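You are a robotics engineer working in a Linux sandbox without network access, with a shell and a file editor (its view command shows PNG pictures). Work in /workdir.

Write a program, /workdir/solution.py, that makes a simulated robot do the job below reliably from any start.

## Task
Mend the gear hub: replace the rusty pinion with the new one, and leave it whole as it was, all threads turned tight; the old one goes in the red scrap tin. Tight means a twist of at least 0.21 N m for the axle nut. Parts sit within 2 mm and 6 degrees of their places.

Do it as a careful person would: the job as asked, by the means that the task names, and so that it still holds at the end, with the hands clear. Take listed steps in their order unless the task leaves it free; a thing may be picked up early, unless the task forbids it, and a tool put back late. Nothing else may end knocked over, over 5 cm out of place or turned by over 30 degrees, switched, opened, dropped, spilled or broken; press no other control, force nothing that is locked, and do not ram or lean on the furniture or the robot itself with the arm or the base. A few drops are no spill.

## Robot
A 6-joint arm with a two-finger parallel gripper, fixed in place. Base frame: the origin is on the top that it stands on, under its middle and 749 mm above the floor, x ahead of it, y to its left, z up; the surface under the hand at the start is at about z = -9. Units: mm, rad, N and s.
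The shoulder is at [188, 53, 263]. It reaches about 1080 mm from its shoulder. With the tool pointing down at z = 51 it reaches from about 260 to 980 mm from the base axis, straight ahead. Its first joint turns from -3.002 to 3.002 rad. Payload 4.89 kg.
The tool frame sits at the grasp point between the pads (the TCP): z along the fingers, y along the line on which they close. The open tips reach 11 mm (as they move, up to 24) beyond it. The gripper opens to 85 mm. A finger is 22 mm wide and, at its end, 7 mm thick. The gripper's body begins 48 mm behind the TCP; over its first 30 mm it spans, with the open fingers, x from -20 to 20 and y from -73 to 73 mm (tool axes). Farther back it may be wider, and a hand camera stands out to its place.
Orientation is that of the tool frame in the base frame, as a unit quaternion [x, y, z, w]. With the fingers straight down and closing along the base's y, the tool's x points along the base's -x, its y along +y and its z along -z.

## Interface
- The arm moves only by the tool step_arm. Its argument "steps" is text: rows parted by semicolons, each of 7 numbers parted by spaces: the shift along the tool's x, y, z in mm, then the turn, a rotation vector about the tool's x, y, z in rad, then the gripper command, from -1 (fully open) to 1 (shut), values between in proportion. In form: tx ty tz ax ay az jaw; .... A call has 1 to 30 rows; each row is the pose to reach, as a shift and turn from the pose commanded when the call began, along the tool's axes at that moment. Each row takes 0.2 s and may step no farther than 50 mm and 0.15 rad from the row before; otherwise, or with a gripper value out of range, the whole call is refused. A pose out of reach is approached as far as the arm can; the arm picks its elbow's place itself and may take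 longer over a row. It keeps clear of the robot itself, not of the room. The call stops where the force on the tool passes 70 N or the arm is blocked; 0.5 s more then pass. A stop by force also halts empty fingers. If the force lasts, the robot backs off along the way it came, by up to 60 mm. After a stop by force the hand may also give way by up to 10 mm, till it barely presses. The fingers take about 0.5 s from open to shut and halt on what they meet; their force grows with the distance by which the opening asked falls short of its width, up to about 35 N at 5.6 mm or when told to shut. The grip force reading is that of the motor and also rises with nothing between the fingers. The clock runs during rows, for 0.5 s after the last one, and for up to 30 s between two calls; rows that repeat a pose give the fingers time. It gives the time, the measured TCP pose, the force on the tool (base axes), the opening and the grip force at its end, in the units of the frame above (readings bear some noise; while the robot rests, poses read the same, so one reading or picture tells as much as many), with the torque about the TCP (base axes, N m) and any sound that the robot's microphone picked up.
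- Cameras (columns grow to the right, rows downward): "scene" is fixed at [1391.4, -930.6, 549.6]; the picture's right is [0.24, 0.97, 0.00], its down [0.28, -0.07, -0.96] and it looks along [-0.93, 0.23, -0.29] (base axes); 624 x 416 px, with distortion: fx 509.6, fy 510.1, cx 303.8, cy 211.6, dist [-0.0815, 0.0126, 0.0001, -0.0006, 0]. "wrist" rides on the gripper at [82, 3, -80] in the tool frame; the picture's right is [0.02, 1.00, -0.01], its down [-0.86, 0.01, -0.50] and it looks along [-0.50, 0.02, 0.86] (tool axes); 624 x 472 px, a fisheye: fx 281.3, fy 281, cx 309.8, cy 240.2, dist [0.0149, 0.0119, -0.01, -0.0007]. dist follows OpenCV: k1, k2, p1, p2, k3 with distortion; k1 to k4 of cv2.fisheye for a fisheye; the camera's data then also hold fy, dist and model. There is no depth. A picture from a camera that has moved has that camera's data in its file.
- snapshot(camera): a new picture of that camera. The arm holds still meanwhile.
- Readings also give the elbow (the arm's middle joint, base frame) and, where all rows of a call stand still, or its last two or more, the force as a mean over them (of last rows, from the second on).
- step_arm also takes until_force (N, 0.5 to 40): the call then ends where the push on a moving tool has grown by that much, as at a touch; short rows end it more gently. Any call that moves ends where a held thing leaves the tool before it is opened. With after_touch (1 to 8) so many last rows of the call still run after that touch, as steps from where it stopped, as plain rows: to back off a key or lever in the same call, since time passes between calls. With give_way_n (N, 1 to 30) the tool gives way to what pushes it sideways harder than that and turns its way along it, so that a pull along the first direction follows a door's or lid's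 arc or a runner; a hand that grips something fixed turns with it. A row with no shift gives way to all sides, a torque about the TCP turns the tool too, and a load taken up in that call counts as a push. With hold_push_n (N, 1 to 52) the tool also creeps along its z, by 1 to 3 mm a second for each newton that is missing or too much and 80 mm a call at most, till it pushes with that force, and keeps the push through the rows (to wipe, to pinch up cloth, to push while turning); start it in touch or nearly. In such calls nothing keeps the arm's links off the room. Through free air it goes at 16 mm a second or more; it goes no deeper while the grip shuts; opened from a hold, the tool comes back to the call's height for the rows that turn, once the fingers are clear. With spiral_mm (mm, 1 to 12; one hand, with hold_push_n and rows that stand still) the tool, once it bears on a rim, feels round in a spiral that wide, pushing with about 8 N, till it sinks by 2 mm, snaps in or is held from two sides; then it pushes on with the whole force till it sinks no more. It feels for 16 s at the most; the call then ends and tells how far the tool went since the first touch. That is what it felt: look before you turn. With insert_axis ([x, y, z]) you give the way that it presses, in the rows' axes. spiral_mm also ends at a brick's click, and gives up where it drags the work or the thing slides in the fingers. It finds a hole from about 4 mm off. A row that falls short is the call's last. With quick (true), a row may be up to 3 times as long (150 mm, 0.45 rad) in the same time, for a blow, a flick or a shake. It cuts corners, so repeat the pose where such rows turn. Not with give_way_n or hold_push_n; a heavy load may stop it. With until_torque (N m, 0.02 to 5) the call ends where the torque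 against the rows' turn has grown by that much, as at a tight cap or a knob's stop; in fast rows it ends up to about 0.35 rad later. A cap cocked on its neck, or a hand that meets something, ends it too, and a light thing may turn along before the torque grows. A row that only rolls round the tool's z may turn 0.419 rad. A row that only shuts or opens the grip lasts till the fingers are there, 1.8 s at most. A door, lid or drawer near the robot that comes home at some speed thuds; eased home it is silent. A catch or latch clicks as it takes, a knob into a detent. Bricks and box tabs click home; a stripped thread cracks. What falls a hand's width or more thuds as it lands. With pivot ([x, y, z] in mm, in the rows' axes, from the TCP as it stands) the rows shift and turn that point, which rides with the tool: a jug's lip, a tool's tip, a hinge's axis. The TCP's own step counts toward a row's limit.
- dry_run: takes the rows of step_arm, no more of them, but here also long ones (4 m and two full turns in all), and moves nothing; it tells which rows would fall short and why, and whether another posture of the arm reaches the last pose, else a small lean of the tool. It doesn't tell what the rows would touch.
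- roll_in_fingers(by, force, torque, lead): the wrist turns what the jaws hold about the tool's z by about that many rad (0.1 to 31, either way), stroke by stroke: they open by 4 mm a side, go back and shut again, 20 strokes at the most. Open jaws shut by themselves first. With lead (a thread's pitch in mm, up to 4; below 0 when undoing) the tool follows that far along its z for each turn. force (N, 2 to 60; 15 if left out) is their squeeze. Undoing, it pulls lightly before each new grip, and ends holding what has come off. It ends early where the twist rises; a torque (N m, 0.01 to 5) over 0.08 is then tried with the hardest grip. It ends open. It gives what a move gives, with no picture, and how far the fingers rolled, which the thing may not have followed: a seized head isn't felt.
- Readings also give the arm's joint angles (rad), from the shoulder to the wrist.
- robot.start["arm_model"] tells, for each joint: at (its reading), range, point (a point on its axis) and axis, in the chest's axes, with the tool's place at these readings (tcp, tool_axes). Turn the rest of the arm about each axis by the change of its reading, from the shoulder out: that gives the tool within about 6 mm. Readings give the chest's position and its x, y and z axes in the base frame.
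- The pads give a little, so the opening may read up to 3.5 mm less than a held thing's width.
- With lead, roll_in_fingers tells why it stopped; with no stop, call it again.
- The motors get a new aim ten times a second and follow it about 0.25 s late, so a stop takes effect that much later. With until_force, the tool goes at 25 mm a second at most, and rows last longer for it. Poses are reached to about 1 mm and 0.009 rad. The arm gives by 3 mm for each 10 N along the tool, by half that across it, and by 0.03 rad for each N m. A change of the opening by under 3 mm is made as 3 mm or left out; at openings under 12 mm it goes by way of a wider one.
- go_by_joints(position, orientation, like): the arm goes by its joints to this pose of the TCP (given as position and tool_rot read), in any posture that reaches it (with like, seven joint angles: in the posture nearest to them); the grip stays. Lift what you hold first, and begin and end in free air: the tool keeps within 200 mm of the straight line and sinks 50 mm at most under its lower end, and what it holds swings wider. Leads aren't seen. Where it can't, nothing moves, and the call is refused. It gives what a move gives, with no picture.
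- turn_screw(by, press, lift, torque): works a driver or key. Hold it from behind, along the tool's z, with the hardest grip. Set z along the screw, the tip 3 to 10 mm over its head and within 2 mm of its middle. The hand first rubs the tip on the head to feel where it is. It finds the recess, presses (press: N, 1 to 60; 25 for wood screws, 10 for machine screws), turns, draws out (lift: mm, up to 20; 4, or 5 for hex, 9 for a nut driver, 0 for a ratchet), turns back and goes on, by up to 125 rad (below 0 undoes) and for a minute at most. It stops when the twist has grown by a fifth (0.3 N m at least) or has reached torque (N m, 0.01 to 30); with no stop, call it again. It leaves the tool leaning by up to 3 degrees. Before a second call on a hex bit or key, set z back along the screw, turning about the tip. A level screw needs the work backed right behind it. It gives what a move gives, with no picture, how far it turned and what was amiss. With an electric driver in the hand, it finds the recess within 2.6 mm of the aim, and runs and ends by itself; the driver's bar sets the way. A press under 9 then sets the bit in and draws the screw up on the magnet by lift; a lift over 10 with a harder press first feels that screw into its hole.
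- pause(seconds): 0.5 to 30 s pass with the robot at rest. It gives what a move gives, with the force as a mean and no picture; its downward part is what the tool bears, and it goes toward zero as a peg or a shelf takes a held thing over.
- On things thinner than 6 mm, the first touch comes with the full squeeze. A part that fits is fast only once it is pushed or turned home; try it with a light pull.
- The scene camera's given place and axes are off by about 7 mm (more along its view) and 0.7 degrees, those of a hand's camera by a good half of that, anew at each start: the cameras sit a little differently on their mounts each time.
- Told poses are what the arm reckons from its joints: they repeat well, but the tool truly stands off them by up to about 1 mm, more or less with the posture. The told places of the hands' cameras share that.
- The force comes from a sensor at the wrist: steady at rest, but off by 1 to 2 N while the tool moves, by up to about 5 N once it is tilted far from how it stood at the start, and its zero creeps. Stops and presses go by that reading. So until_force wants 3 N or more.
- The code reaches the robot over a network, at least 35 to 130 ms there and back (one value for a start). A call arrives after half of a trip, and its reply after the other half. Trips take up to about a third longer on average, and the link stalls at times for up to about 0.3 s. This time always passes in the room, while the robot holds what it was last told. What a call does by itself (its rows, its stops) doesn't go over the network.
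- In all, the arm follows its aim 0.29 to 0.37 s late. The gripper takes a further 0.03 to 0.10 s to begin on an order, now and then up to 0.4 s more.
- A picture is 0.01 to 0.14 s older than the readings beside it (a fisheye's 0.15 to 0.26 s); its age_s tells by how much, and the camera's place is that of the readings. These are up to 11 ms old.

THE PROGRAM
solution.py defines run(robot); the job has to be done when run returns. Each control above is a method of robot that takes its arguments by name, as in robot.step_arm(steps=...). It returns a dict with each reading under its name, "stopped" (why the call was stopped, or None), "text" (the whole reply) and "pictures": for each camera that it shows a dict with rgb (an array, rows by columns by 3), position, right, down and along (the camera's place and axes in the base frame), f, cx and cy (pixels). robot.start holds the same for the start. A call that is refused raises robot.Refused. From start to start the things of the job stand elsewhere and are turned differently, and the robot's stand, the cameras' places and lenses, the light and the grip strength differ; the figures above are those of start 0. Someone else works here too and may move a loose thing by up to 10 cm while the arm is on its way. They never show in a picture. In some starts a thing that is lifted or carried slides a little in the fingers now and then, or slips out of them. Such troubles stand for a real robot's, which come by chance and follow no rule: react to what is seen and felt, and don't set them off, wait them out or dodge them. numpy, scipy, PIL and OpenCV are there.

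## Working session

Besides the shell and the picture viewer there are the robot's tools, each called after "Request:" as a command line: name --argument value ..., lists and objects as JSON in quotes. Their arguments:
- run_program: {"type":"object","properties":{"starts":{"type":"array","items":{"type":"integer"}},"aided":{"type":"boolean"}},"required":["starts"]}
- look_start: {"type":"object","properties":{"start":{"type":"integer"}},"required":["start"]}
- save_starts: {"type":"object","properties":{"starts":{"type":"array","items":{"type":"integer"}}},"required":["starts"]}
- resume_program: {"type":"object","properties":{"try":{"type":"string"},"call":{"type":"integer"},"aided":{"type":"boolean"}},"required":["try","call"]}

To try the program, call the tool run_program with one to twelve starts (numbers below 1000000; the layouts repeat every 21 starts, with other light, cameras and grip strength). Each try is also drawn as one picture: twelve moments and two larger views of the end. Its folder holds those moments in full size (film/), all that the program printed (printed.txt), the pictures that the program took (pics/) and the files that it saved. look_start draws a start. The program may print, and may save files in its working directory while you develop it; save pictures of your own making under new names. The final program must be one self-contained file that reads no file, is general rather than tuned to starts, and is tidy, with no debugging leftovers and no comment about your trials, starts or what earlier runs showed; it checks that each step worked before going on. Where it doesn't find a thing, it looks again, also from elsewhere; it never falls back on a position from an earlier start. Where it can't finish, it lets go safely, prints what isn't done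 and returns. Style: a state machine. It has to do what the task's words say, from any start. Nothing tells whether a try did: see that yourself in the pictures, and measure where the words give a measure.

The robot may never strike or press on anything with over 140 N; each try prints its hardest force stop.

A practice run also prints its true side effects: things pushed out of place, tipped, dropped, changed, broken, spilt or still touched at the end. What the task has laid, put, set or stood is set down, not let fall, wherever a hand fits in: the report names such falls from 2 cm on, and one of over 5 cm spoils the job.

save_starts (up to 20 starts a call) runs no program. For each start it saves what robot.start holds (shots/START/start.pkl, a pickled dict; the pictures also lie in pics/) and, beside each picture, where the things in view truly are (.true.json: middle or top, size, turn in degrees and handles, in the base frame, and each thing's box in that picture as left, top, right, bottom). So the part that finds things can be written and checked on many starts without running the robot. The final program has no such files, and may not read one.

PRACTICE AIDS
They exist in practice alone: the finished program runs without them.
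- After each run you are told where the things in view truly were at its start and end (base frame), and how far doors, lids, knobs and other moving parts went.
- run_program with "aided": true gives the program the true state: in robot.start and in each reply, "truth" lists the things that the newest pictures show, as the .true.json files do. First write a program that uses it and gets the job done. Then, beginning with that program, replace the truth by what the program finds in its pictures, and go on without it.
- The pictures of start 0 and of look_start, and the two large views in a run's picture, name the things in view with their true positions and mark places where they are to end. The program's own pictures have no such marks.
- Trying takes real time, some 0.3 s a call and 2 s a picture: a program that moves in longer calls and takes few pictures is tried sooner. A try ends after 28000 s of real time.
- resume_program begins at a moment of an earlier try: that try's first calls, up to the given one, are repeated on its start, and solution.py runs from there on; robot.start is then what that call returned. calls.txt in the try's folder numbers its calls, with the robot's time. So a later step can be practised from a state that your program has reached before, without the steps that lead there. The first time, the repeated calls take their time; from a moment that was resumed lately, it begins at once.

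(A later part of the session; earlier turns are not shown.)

Request:
run_program --starts '[160,1012,1043,1017,1110,1048,1016,1030]' --aided true

```text
start 160: the program ran to its end; ended at 550 s after 292 calls; force stops 0; side effects: none; picture: runs/036_start160/film.png
truly, at the start (base frame, mm): hub holder middle [214.0, -454.0, 58.0], turned 132.0 degrees; new pinion middle [-5.0, -346.0, 8.0], turned 85.0 degrees; hub shell middle [214.0, -454.0, 53.0], turned 132.0 degrees; sprocket middle [214.0, -454.0, 94.0], turned 132.0 degrees; axle nut middle [214.0, -454.0, 106.0], turned 79.0 degrees; hub scrap top [308.0, -652.0, 0.0], turned 129.0 degrees
truly, at the end (base frame, mm): hub holder middle [214.0, -454.0, 58.0], turned 132.0 degrees; pinion middle [195.0, -448.0, 42.0], turned 132.0 degrees; pinion middle [218.0, -473.0, 42.0], turned 132.0 degrees; new pinion middle [-5.0, -346.0, 8.0], turned 85.0 degrees; gear ring middle [352.0, -367.0, 15.0], turned -84.0 degrees; hub shell middle [474.0, -509.0, 23.0], turned 45.0 degrees; sprocket carrier middle [354.0, -524.0, 9.0], turned 163.0 degrees; sprocket middle [249.0, -284.0, 2.0], turned 104.0 degrees; axle nut middle [381.0, -465.0, 2.0], turned -144.0 degrees; rusty pinion middle [228.0, -440.0, 42.0], turned 132.0 degrees; hub scrap top [308.0, -652.0, 0.0], turned 129.0 degrees; red scrap tin middle [308.0, -652.0, 11.0], turned 129.0 degrees; green spares dish middle [15.0, -353.0, 2.0], turned 135.0 degrees
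left [('gear ring', 'table'), ('rusty pinion', 'tin')] clock 550.1

start 1012: the program ran to its end; ended at 444 s after 245 calls; force stops 0; side effects: none; picture: runs/036_start1012/film.png
truly, at the start (base frame, mm): hub holder middle [151.0, 398.0, 55.0], turned -78.0 degrees; new pinion middle [216.0, 226.0, 6.0], turned -161.0 degrees; hub shell middle [151.0, 398.0, 51.0], turned -78.0 degrees; sprocket middle [151.0, 398.0, 91.0], turned -78.0 degrees; axle nut middle [151.0, 398.0, 104.0], turned 140.0 degrees; hub scrap top [153.0, 649.0, -2.0], turned -108.0 degrees; green spares dish middle [210.0, 229.0, 0.0], turned -104.0 degrees; orange half middle [662.0, 550.0, 175.0], turned -31.0 degrees; reamer middle [756.0, 241.0, 329.0], turned to 0.0 degrees (shut 0.0, open 360.0); citrus press middle [755.0, 247.0, 283.0], turned -175.0 degrees; orange dish middle [701.0, 553.0, 162.0], turned 5.0 degrees
truly, at the end (base frame, mm): hub holder middle [151.0, 398.0, 55.0], turned -78.0 degrees; pinion middle [165.0, 383.0, 40.0], turned -78.0 degrees; pinion middle [157.0, 417.0, 40.0], turned -78.0 degrees; new pinion middle [216.0, 226.0, 6.0], turned -161.0 degrees; gear ring middle [-58.0, 676.0, 13.0], turned -14.0 degrees; hub shell middle [5.0, 522.0, 21.0], turned -77.0 degrees; sprocket carrier middle [261.0, 507.0, 8.0], turned -107.0 degrees; sprocket middle [307.0, 402.0, 0.0], turned -167.0 degrees; axle nut middle [111.0, 538.0, 0.0], turned 15.0 degrees; rusty pinion middle [132.0, 394.0, 40.0], turned -78.0 degrees; hub scrap top [153.0, 649.0, -2.0], turned -108.0 degrees; red scrap tin middle [153.0, 649.0, 8.0], turned -108.0 degrees
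truly, parts that move: reamer turns from 0 (shut) to 360 (open) degrees: 0 at the start, 0 to 0 on the way, 0 at the end
left [('gear ring', 'table'), ('rusty pinion', 'tin')] clock 444.3

start 1043: the program ran to its end; ended at 470 s after 259 calls; force stops 0; side effects: none; picture: runs/036_start1043/film.png
truly, at the start (base frame, mm): hub holder middle [305.0, 492.0, 58.0], turned 46.0 degrees; new pinion middle [427.0, 634.0, 9.0], turned 130.0 degrees; hub shell middle [305.0, 492.0, 54.0], turned 46.0 degrees; sprocket middle [305.0, 492.0, 94.0], turned 46.0 degrees; axle nut middle [305.0, 492.0, 105.0], turned 46.0 degrees; hub scrap top [125.0, 369.0, 1.0], turned 23.0 degrees
truly, at the end (base frame, mm): hub holder middle [305.0, 492.0, 58.0], turned 46.0 degrees; pinion middle [310.0, 511.0, 43.0], turned 46.0 degrees; pinion middle [286.0, 487.0, 43.0], turned 46.0 degrees; new pinion middle [427.0, 634.0, 9.0], turned 130.0 degrees; gear ring middle [214.0, 742.0, 16.0], turned -45.0 degrees; hub shell middle [309.0, 318.0, 24.0], turned 15.0 degrees; sprocket carrier middle [445.0, 451.0, 11.0], turned 75.0 degrees; sprocket middle [160.0, 543.0, 3.0], turned 75.0 degrees; axle nut middle [235.0, 617.0, 4.0], turned 161.0 degrees; rusty pinion middle [319.0, 479.0, 43.0], turned 46.0 degrees; green spares dish middle [431.0, 656.0, 3.0], turned 43.0 degrees; orange half middle [-109.0, 831.0, 180.0], turned 97.0 degrees; orange dish middle [-134.0, 858.0, 166.0], turned 132.0 degrees; citrus press middle [75.0, 1085.0, 278.0], turned -48.0 degrees; reamer middle [79.0, 1089.0, 322.0], turned to 0.0 degrees (shut 0.0, open 360.0); orange half middle [-158.0, 885.0, 180.0], turned 167.0 degrees
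truly, parts that move: reamer turns from 0 (shut) to 360 (open) degrees: 0 at the start, 0 to 0 on the way, 0 at the end
left [('gear ring', 'table'), ('rusty pinion', 'tin')] clock 470.3

start 1017: the program ran to its end; ended at 590 s after 306 calls; force stops 0; side effects: none; picture: runs/036_start1017/film.png
truly, at the start (base frame, mm): hub holder middle [258.0, 592.0, 54.0], turned 27.0 degrees; new pinion middle [463.0, 594.0, 2.0], turned -82.0 degrees; hub shell middle [258.0, 592.0, 50.0], turned 27.0 degrees; sprocket middle [258.0, 592.0, 92.0], turned 27.0 degrees; axle nut middle [258.0, 592.0, 104.0], turned 27.0 degrees; hub scrap top [330.0, 410.0, -6.0], turned -99.0 degrees; leaflet middle [-79.0, 480.0, 118.0], turned 45.0 degrees; red scrap tin middle [330.0, 410.0, 5.0], turned -99.0 degrees
truly, at the end (base frame, mm): hub holder middle [258.0, 592.0, 54.0], turned 27.0 degrees; pinion middle [270.0, 609.0, 38.0], turned 27.0 degrees; pinion middle [237.0, 593.0, 38.0], turned 27.0 degrees; new pinion middle [463.0, 594.0, 2.0], turned -82.0 degrees; gear ring middle [316.0, 268.0, 10.0], turned 116.0 degrees; hub shell middle [473.0, 371.0, 18.0], turned -6.0 degrees; sprocket carrier middle [445.0, 746.0, 4.0], turned 26.0 degrees; sprocket middle [174.0, 416.0, -4.0], turned 27.0 degrees; axle nut middle [353.0, 717.0, -4.0], turned 53.0 degrees; rusty pinion middle [268.0, 573.0, 38.0], turned 27.0 degrees; hub scrap top [334.0, 419.0, -6.0], turned -99.0 degrees; red scrap tin middle [334.0, 419.0, 5.0], turned -99.0 degrees; green spares dish middle [462.0, 573.0, -4.0], turned 62.0 degrees
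left [('gear ring', 'table'), ('rusty pinion', 'tin')] clock 590.2

start 1110: the program ran to its end; ended at 892 s after 460 calls; force stops 0; side effects: none; picture: runs/036_start1110/film.png
truly, at the start (base frame, mm): hub holder middle [144.0, 466.0, 57.0], turned -93.0 degrees; new pinion middle [202.0, 225.0, 4.0], turned -163.0 degrees; hub shell middle [144.0, 466.0, 53.0], turned -93.0 degrees; sprocket middle [144.0, 466.0, 96.0], turned -93.0 degrees; axle nut middle [144.0, 466.0, 109.0], turned -93.0 degrees; hub scrap top [157.0, 689.0, -5.0], turned -86.0 degrees; green spares dish middle [200.0, 238.0, -3.0], turned -92.0 degrees
truly, at the end (base frame, mm): hub holder middle [144.0, 466.0, 57.0], turned -93.0 degrees; pinion middle [154.0, 447.0, 41.0], turned -93.0 degrees; pinion middle [156.0, 484.0, 41.0], turned -93.0 degrees; new pinion middle [202.0, 225.0, 4.0], turned -163.0 degrees; gear ring middle [389.0, 336.0, 11.0], turned -49.0 degrees; hub shell middle [-1.0, 680.0, 20.0], turned -34.0 degrees; sprocket carrier middle [15.0, 561.0, 5.0], turned -94.0 degrees; sprocket middle [-16.0, 381.0, -3.0], turned 117.0 degrees; axle nut middle [285.0, 396.0, -2.0], turned 19.0 degrees; rusty pinion middle [122.0, 467.0, 41.0], turned -93.0 degrees; hub scrap top [157.0, 689.0, -5.0], turned -86.0 degrees; green spares dish middle [200.0, 238.0, -3.0], turned -92.0 degrees; orange half middle [674.0, 542.0, 173.0], turned -33.0 degrees; orange dish middle [713.0, 543.0, 158.0], turned 2.0 degrees; citrus press middle [756.0, 236.0, 280.0], turned -178.0 degrees; orange half middle [753.0, 545.0, 173.0], turned 37.0 degrees
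left [('gear ring', 'table'), ('rusty pinion', 'tin')] clock 892.3

start 1048: the program ran to its end; ended at 439 s after 247 calls; force stops 0; side effects: none; picture: runs/036_start1048/film.png
truly, at the start (base frame, mm): hub holder middle [341.0, -58.0, 61.0], turned -153.0 degrees; new pinion middle [150.0, -230.0, 7.0], turned 174.0 degrees; hub shell middle [341.0, -58.0, 56.0], turned -153.0 degrees; sprocket middle [341.0, -58.0, 100.0], turned -153.0 degrees; axle nut middle [341.0, -58.0, 112.0], turned -153.0 degrees; hub scrap top [527.0, -103.0, -1.0], turned -171.0 degrees; red scrap tin middle [527.0, -103.0, 9.0], turned -171.0 degrees
truly, at the end (base frame, mm): hub holder middle [341.0, -58.0, 61.0], turned -153.0 degrees; pinion middle [330.0, -76.0, 45.0], turned -153.0 degrees; pinion middle [363.0, -59.0, 45.0], turned -153.0 degrees; new pinion middle [150.0, -230.0, 7.0], turned 174.0 degrees; gear ring middle [688.0, 40.0, 15.0], turned 146.0 degrees; hub shell middle [331.0, -368.0, 24.0], turned -153.0 degrees; sprocket carrier middle [556.0, 53.0, 9.0], turned -122.0 degrees; sprocket middle [361.0, -234.0, 1.0], turned 147.0 degrees; axle nut middle [467.0, 37.0, 1.0], turned 68.0 degrees; rusty pinion middle [331.0, -39.0, 45.0], turned -153.0 degrees; hub scrap top [527.0, -103.0, -1.0], turned -171.0 degrees; red scrap tin middle [527.0, -103.0, 9.0], turned -171.0 degrees; leaflet middle [692.0, -309.0, 119.0], turned 173.0 degrees
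left [('gear ring', 'table'), ('rusty pinion', 'tin')] clock 439.3

start 1016: the program ran to its end; ended at 503 s after 258 calls; force stops 0; side effects: none; picture: runs/036_start1016/film.png
truly, at the start (base frame, mm): hub holder middle [484.0, -507.0, 53.0], turned -8.0 degrees; new pinion middle [736.0, -458.0, 5.0], turned -109.0 degrees; hub shell middle [484.0, -507.0, 49.0], turned -8.0 degrees; sprocket carrier middle [484.0, -507.0, 80.0], turned -8.0 degrees; sprocket middle [484.0, -507.0, 88.0], turned -8.0 degrees; axle nut middle [484.0, -507.0, 99.0], turned -8.0 degrees; hub scrap top [291.0, -395.0, -3.0], turned -2.0 degrees; reamer middle [824.0, 98.0, 316.0], turned to 0.0 degrees (shut 0.0, open 360.0); orange half middle [504.0, 87.0, 175.0], turned 45.0 degrees; citrus press middle [818.0, 99.0, 273.0], turned -100.0 degrees; orange dish middle [511.0, 126.0, 161.0], turned 80.0 degrees; orange half middle [518.0, 164.0, 175.0], turned 115.0 degrees; drinking glass middle [614.0, 269.0, 203.0], turned 80.0 degrees; press arm middle [860.0, 92.0, 522.0], turned to 74.8 degrees (shut 0.0, open 75.0); timer start button middle [476.0, 291.0, 176.0], slid to -0.0 (shut 0.0, open 3.0); kitchen timer middle [505.0, 310.0, 163.0], turned -110.0 degrees
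truly, at the end (base frame, mm): hub holder middle [484.0, -507.0, 53.0], turned -8.0 degrees; pinion middle [502.0, -500.0, 38.0], turned -8.0 degrees; pinion middle [468.0, -495.0, 38.0], turned -8.0 degrees; new pinion middle [736.0, -458.0, 5.0], turned -109.0 degrees; gear ring middle [23.0, -624.0, 12.0], turned -144.0 degrees; hub shell middle [173.0, -502.0, 19.0], turned -39.0 degrees; sprocket carrier middle [414.0, -383.0, 6.0], turned -9.0 degrees; sprocket middle [293.0, -547.0, -2.0], turned -69.0 degrees; axle nut middle [534.0, -368.0, -1.0], turned 143.0 degrees; rusty pinion middle [481.0, -527.0, 38.0], turned -8.0 degrees; hub scrap top [291.0, -395.0, -3.0], turned -2.0 degrees; red scrap tin middle [291.0, -395.0, 8.0], turned -2.0 degrees
truly, parts that move: reamer turns from 0 (shut) to 360 (open) degrees: 0 at the start, 0 to 0 on the way, 0 at the end; press arm turns from 0 (shut) to 75 (open) degrees: 74.8 at the start, 74.8 to 74.8 on the way, 74.8 at the end; timer start button slides from 0 (shut) to 3 (open) mm: -0 at the start, -0 to -0 on the way, -0 at the end
left [('gear ring', 'table'), ('rusty pinion', 'tin')] clock 502.8

start 1030: the program ran to its end; ended at 609 s after 330 calls; force stops 0; side effects: none; picture: runs/036_start1030/film.png
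truly, at the start (base frame, mm): hub holder middle [322.0, -155.0, 57.0], turned -138.0 degrees; new pinion middle [84.0, -243.0, 9.0], turned -60.0 degrees; hub shell middle [322.0, -155.0, 53.0], turned -138.0 degrees; sprocket middle [322.0, -155.0, 93.0], turned -138.0 degrees; axle nut middle [322.0, -155.0, 105.0], turned 20.0 degrees; hub scrap top [541.0, -159.0, 1.0], turned -174.0 degrees; red scrap tin middle [541.0, -159.0, 11.0], turned -174.0 degrees; leaflet middle [699.0, -415.0, 126.0], turned -161.0 degrees; green spares dish middle [96.0, -242.0, 3.0], turned 166.0 degrees
truly, at the end (base frame, mm): hub holder middle [322.0, -155.0, 57.0], turned -138.0 degrees; pinion middle [316.0, -173.0, 42.0], turned -138.0 degrees; pinion middle [342.0, -151.0, 42.0], turned -138.0 degrees; new pinion middle [84.0, -243.0, 9.0], turned -60.0 degrees; gear ring middle [707.0, -87.0, 16.0], turned 11.0 degrees; hub shell middle [342.0, -390.0, 23.0], turned -138.0 degrees; sprocket carrier middle [266.0, -300.0, 10.0], turned 133.0 degrees; sprocket middle [446.0, -44.0, 2.0], turned -107.0 degrees; axle nut middle [386.0, -285.0, 3.0], turned 166.0 degrees; rusty pinion middle [309.0, -140.0, 42.0], turned -138.0 degrees; hub scrap top [540.0, -160.0, 1.0], turned -174.0 degrees; red scrap tin middle [540.0, -160.0, 11.0], turned -174.0 degrees; leaflet middle [699.0, -415.0, 126.0], turned -161.0 degrees
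left [('gear ring', 'table'), ('rusty pinion', 'tin')] clock 609.0
```

```bash
cd /workdir; python3 dev/flips.py 036
```

```text
## 036_start1012
    park: tipped
    ('0.74', '179', '180')
  w 67.3 grasp 0.85 place -1.36 turned 127 down 17.53 -> ('0.66', '0', '0')
## 036_start1016
    park: tipped
    ('0.76', '176', '180')
  w 66.1 grasp 0.85 place -1.45 turned 132 down 17.68 -> ('0.89', '0', '0')
## 036_start1017
    park: tipped
    ('0.65', '177', '180')
    lift: the part left the fingers
  w 69.6 grasp 0.87 place -1.27 turned 123 down 18.23 -> ('0.68', '179', '180')
  w 70.3 grasp 0.86 place -1.35 turned 126 down 17.36 -> ('0.66', '1', '0')
## 036_start1030
    park: tipped
    ('0.64', '178', '180')
    park: something is in the way
    park: the part left the fingers
    ('-0.10', '120', '139')
    lift: the part left the fingers
    ('0.58', '178', '180')
  w 66.1 grasp 0.86 place -1.44 turned 132 down 17.94 -> ('0.74', '0', '0')
## 036_start1043
    park: tipped
    ('0.60', '135', '138')
  w 66.8 grasp 0.86 place -1.06 turned 110 down 0.44 -> ('0.76', '1', '0')
## 036_start1048
    park: tipped
    ('0.69', '176', None)
    ('0.69', '178', None)
  w 72.4 grasp 0.87 place -1.46 turned 133 down 17.0 -> ('0.72', '0', '0')
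## 036_start1110
    park: tipped
    ('0.57', '136', '139')
    lift: the part left the fingers
    ('0.67', '179', None)
  w 72.8 grasp 0.86 place -1.27 turned 122 down 18.12 -> ('-0.00', '162', '180')
    check_upright: the gear ring isn't in sight
    park: the arm met something on its way
  w 72.0 grasp 0.86 place -1.27 turned 122 down 18.38 -> ('0.67', '173', '180')
    park: the arm met something on its way
  w 72.8 grasp 0.83 place -1.18 turned 116 down 18.1 -> ('0.63', '178', None)
    ('0.72', '178', None)
    park: the part left the fingers
    ('-0.20', '68', '0')
## 036_start160
```

```bash
cd /workdir/runs; f(){ grep -v "^joints\|^chest" $1/log.txt | sed -n '/TIPPED/,$p' | grep -B$3 -A$4 "$2" | sed -E 's/ e\[[^]]*\]//; s/ T-?[0-9.]+//; s/out of reach, approached as far as the arm can//' | cut -c1-170; }; f 036_start1110 "arm met\|left the fingers" 4 0; echo ======; f 036_start1030 "in the way\|left the fingers" 4 0; echo =====; f 036_start1017 "left the fingers" 6 0
```

```text
    . 436 n1  p[394.8 284.8  28.4] r8 h-58 F[2.0, -1.8, 0.3] w84.8 q6 -2.35 
    . 437 n1  p[394.8 284.6  28.5] r5 h-58 F[1.7, -2.2, 0.7] w73.2 q6 -2.35 
== lift gear ring
    . 440 n14 until_f=20 p[401.3 275.   66.1] r0 h-58 F[1.7, -2.0, 0.3] w19.6 q6 -2.37 row 9: the held thing left the tool; the commanded
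lift: the part left the fingers
--
    . 604 n8  p[313.9 366.9 153.2] r4 h-30 F[0.6, -0.3, -1.9] w72.0 q6 -1.96 
  true in hand [-0.67  0.09 15.89] tilt 131 yaw -113.0
detail 0.03
    . 610 n24  p[374.3 331.9 121.1] r0 h-169 F[2.7, 2.3, -1.7] w72.0 q6 -0.37 row 21: the arm was blocked; the commanded pose is
park: the arm met something on its way
--
    . 696 n10  p[299.9 322.9 182.8] r2 h0 F[0.6, -0.3, -1.7] w72.8 q6 -2.55 
  true in hand [-0.9  -0.17 20.73] tilt 131 yaw 73.0
detail 0.03
    . 703 n30  p[385.9 315.9 137.5] r0 h156 F[3.0, 0.0, -1.4] w72.8 q6 -0.21 row 30: the arm was blocked (hand on something out
park: the arm met something on its way
--
== lift gear ring
    . 783 n14 until_f=20 p[411.7 367.4  87.5] r5 h-60 F[2.0, -1.9, -1.7] w72.8 q6 -2.09 
== park gear ring
    . 785 n18  p[437.3 358.2 108.3] r0 h-91 F[0.8, -1.7, 0.3] w0.0 q6 -1.29 row 6: the held thing left the tool; the commanded
park: the part left the fingers
======
detail 0.04
    . 398 n30  p[638.1 -28.3 110.5] r6 h64 F[-1.2, 1.5, -2.1] w65.5 q6 0.65 
    . 399 n2  p[631.7 -32.1 108. ] r3 h60 F[-1.7, 1.6, -2.4] w65.5 q6 0.74 
    . 402 n14 until_f=6 p[631.2 -31.4  58.4] r0 h60 F[-1.8, 1.4, -1.5] w65.5 q6 0.75 row 12: force was asked; the commanded pose now li
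park: something is in the way
== back_off gear ring
    . 404 n7 until_f=20 p[631.2 -31.6  90.3] r3 h60 F[-1.5, 1.4, -2.9] w65.5 q6 0.74 
== park gear ring
    . 408 n15  p[ 666.  -134.5  127.5] r0 h85 F[-0.3, 1.2, -0.2] w0.0 q6 0.92 row 9: the held thing left the tool; the commanded
park: the part left the fingers
--
    . 497 n1  p[680.7 -24.8  33.1] r6 h-95 F[-0.7, 1.9, -1.0] w76.8 q6 -2.21 
    . 498 n1  p[680.8 -24.9  33.1] r5 h-95 F[-0.7, 1.9, -0.8] w66.7 q6 -2.21 
== lift gear ring
    . 501 n14 until_f=20 p[679.6 -37.6  76.2] r0 h-95 F[-0.6, 2.4, -1.6] w0.0 q6 -2.23 row 10: the held thing left the tool; the commande
lift: the part left the fingers
=====
    . 402 n1  p[281.3 307.2  48.5] r13 h90 F[1.1, 1.7, -3.1] w81.1 q6 2.65 
    . 405 n12 until_f=5 p[281.6 288.9  32.6] r13 h90 F[1.5, 1.4, -3.1] w81.1 q6 2.63 
    . 406 n1  p[280.9 290.   31.3] r11 h90 F[1.4, 1.1, -3.7] w81.1 q6 2.64 
    . 407 n1  p[281.  290.2  31.3] r10 h90 F[1.3, 1.1, -3.4] w70.8 q6 2.64 
== lift gear ring
    . 409 n14 until_f=20 p[280.9 299.5  61.5] r0 h90 F[1.4, 1.1, -3.9] w7.6 q6 2.65 row 7: the held thing left the tool; the commanded
lift: the part left the fingers
```

```bash
cd /workdir/src && ls -la && cat build.sh && wc -l *.py
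```

```text
total 140
drwxr-xr-x 2 agent agent  4096 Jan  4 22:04 .
drwxr-xr-x 9 agent agent  4096 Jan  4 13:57 ..
-rw-r--r-- 1 agent agent  1563 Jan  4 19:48 a_head.py
-rw-r--r-- 1 agent agent  7278 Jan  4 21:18 b_kin.py
-rwxr-xr-x 1 agent agent   360 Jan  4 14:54 build.sh
-rw-r--r-- 1 agent agent  3207 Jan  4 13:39 c_pic.py
-rw-r--r-- 1 agent agent  5348 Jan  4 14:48 d_match.py
-rw-r--r-- 1 agent agent  7477 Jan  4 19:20 d_shape.py
-rw-r--r-- 1 agent agent  9188 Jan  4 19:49 e_survey.py
-rw-r--r-- 1 agent agent  4501 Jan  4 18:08 f_arm.py
-rw-r--r-- 1 agent agent  7620 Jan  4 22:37 g_part.py
-rw-r--r-- 1 agent agent  7527 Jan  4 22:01 g_pilot.py
-rw-r--r-- 1 agent agent 38047 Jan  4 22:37 h_job.py
-rw-r--r-- 1 agent agent   743 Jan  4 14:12 y_cheat.py
-rw-r--r-- 1 agent agent  1237 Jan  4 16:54 y_drop.py
-rw-r--r-- 1 agent agent    61 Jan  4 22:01 y_short.py
-rw-r--r-- 1 agent agent  1026 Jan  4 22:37 y_tip.py
-rw-r--r-- 1 agent agent  3464 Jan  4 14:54 z_dev.py
#!/bin/bash
cd /workdir/src
F="a_head.py b_kin.py c_pic.py d_match.py d_shape.py e_survey.py f_arm.py g_pilot.py g_part.py h_job.py"
if [ "$1" = dev ]; then shift; cat $F z_dev.py "$@" > ../solution.py; else cat $F | grep -v '#DEV' > ../solution.py; fi
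python3 -m pyflakes ../solution.py 2>/dev/null; python3 -m py_compile ../solution.py; wc -l ../solution.py
   53 a_head.py
  163 b_kin.py
   69 c_pic.py
  110 d_match.py
  126 d_shape.py
  172 e_survey.py
  114 f_arm.py
  146 g_part.py
  138 g_pilot.py
  776 h_job.py
   17 y_cheat.py
   23 y_drop.py
    3 y_short.py
   26 y_tip.py
   45 z_dev.py
 1981 total
```

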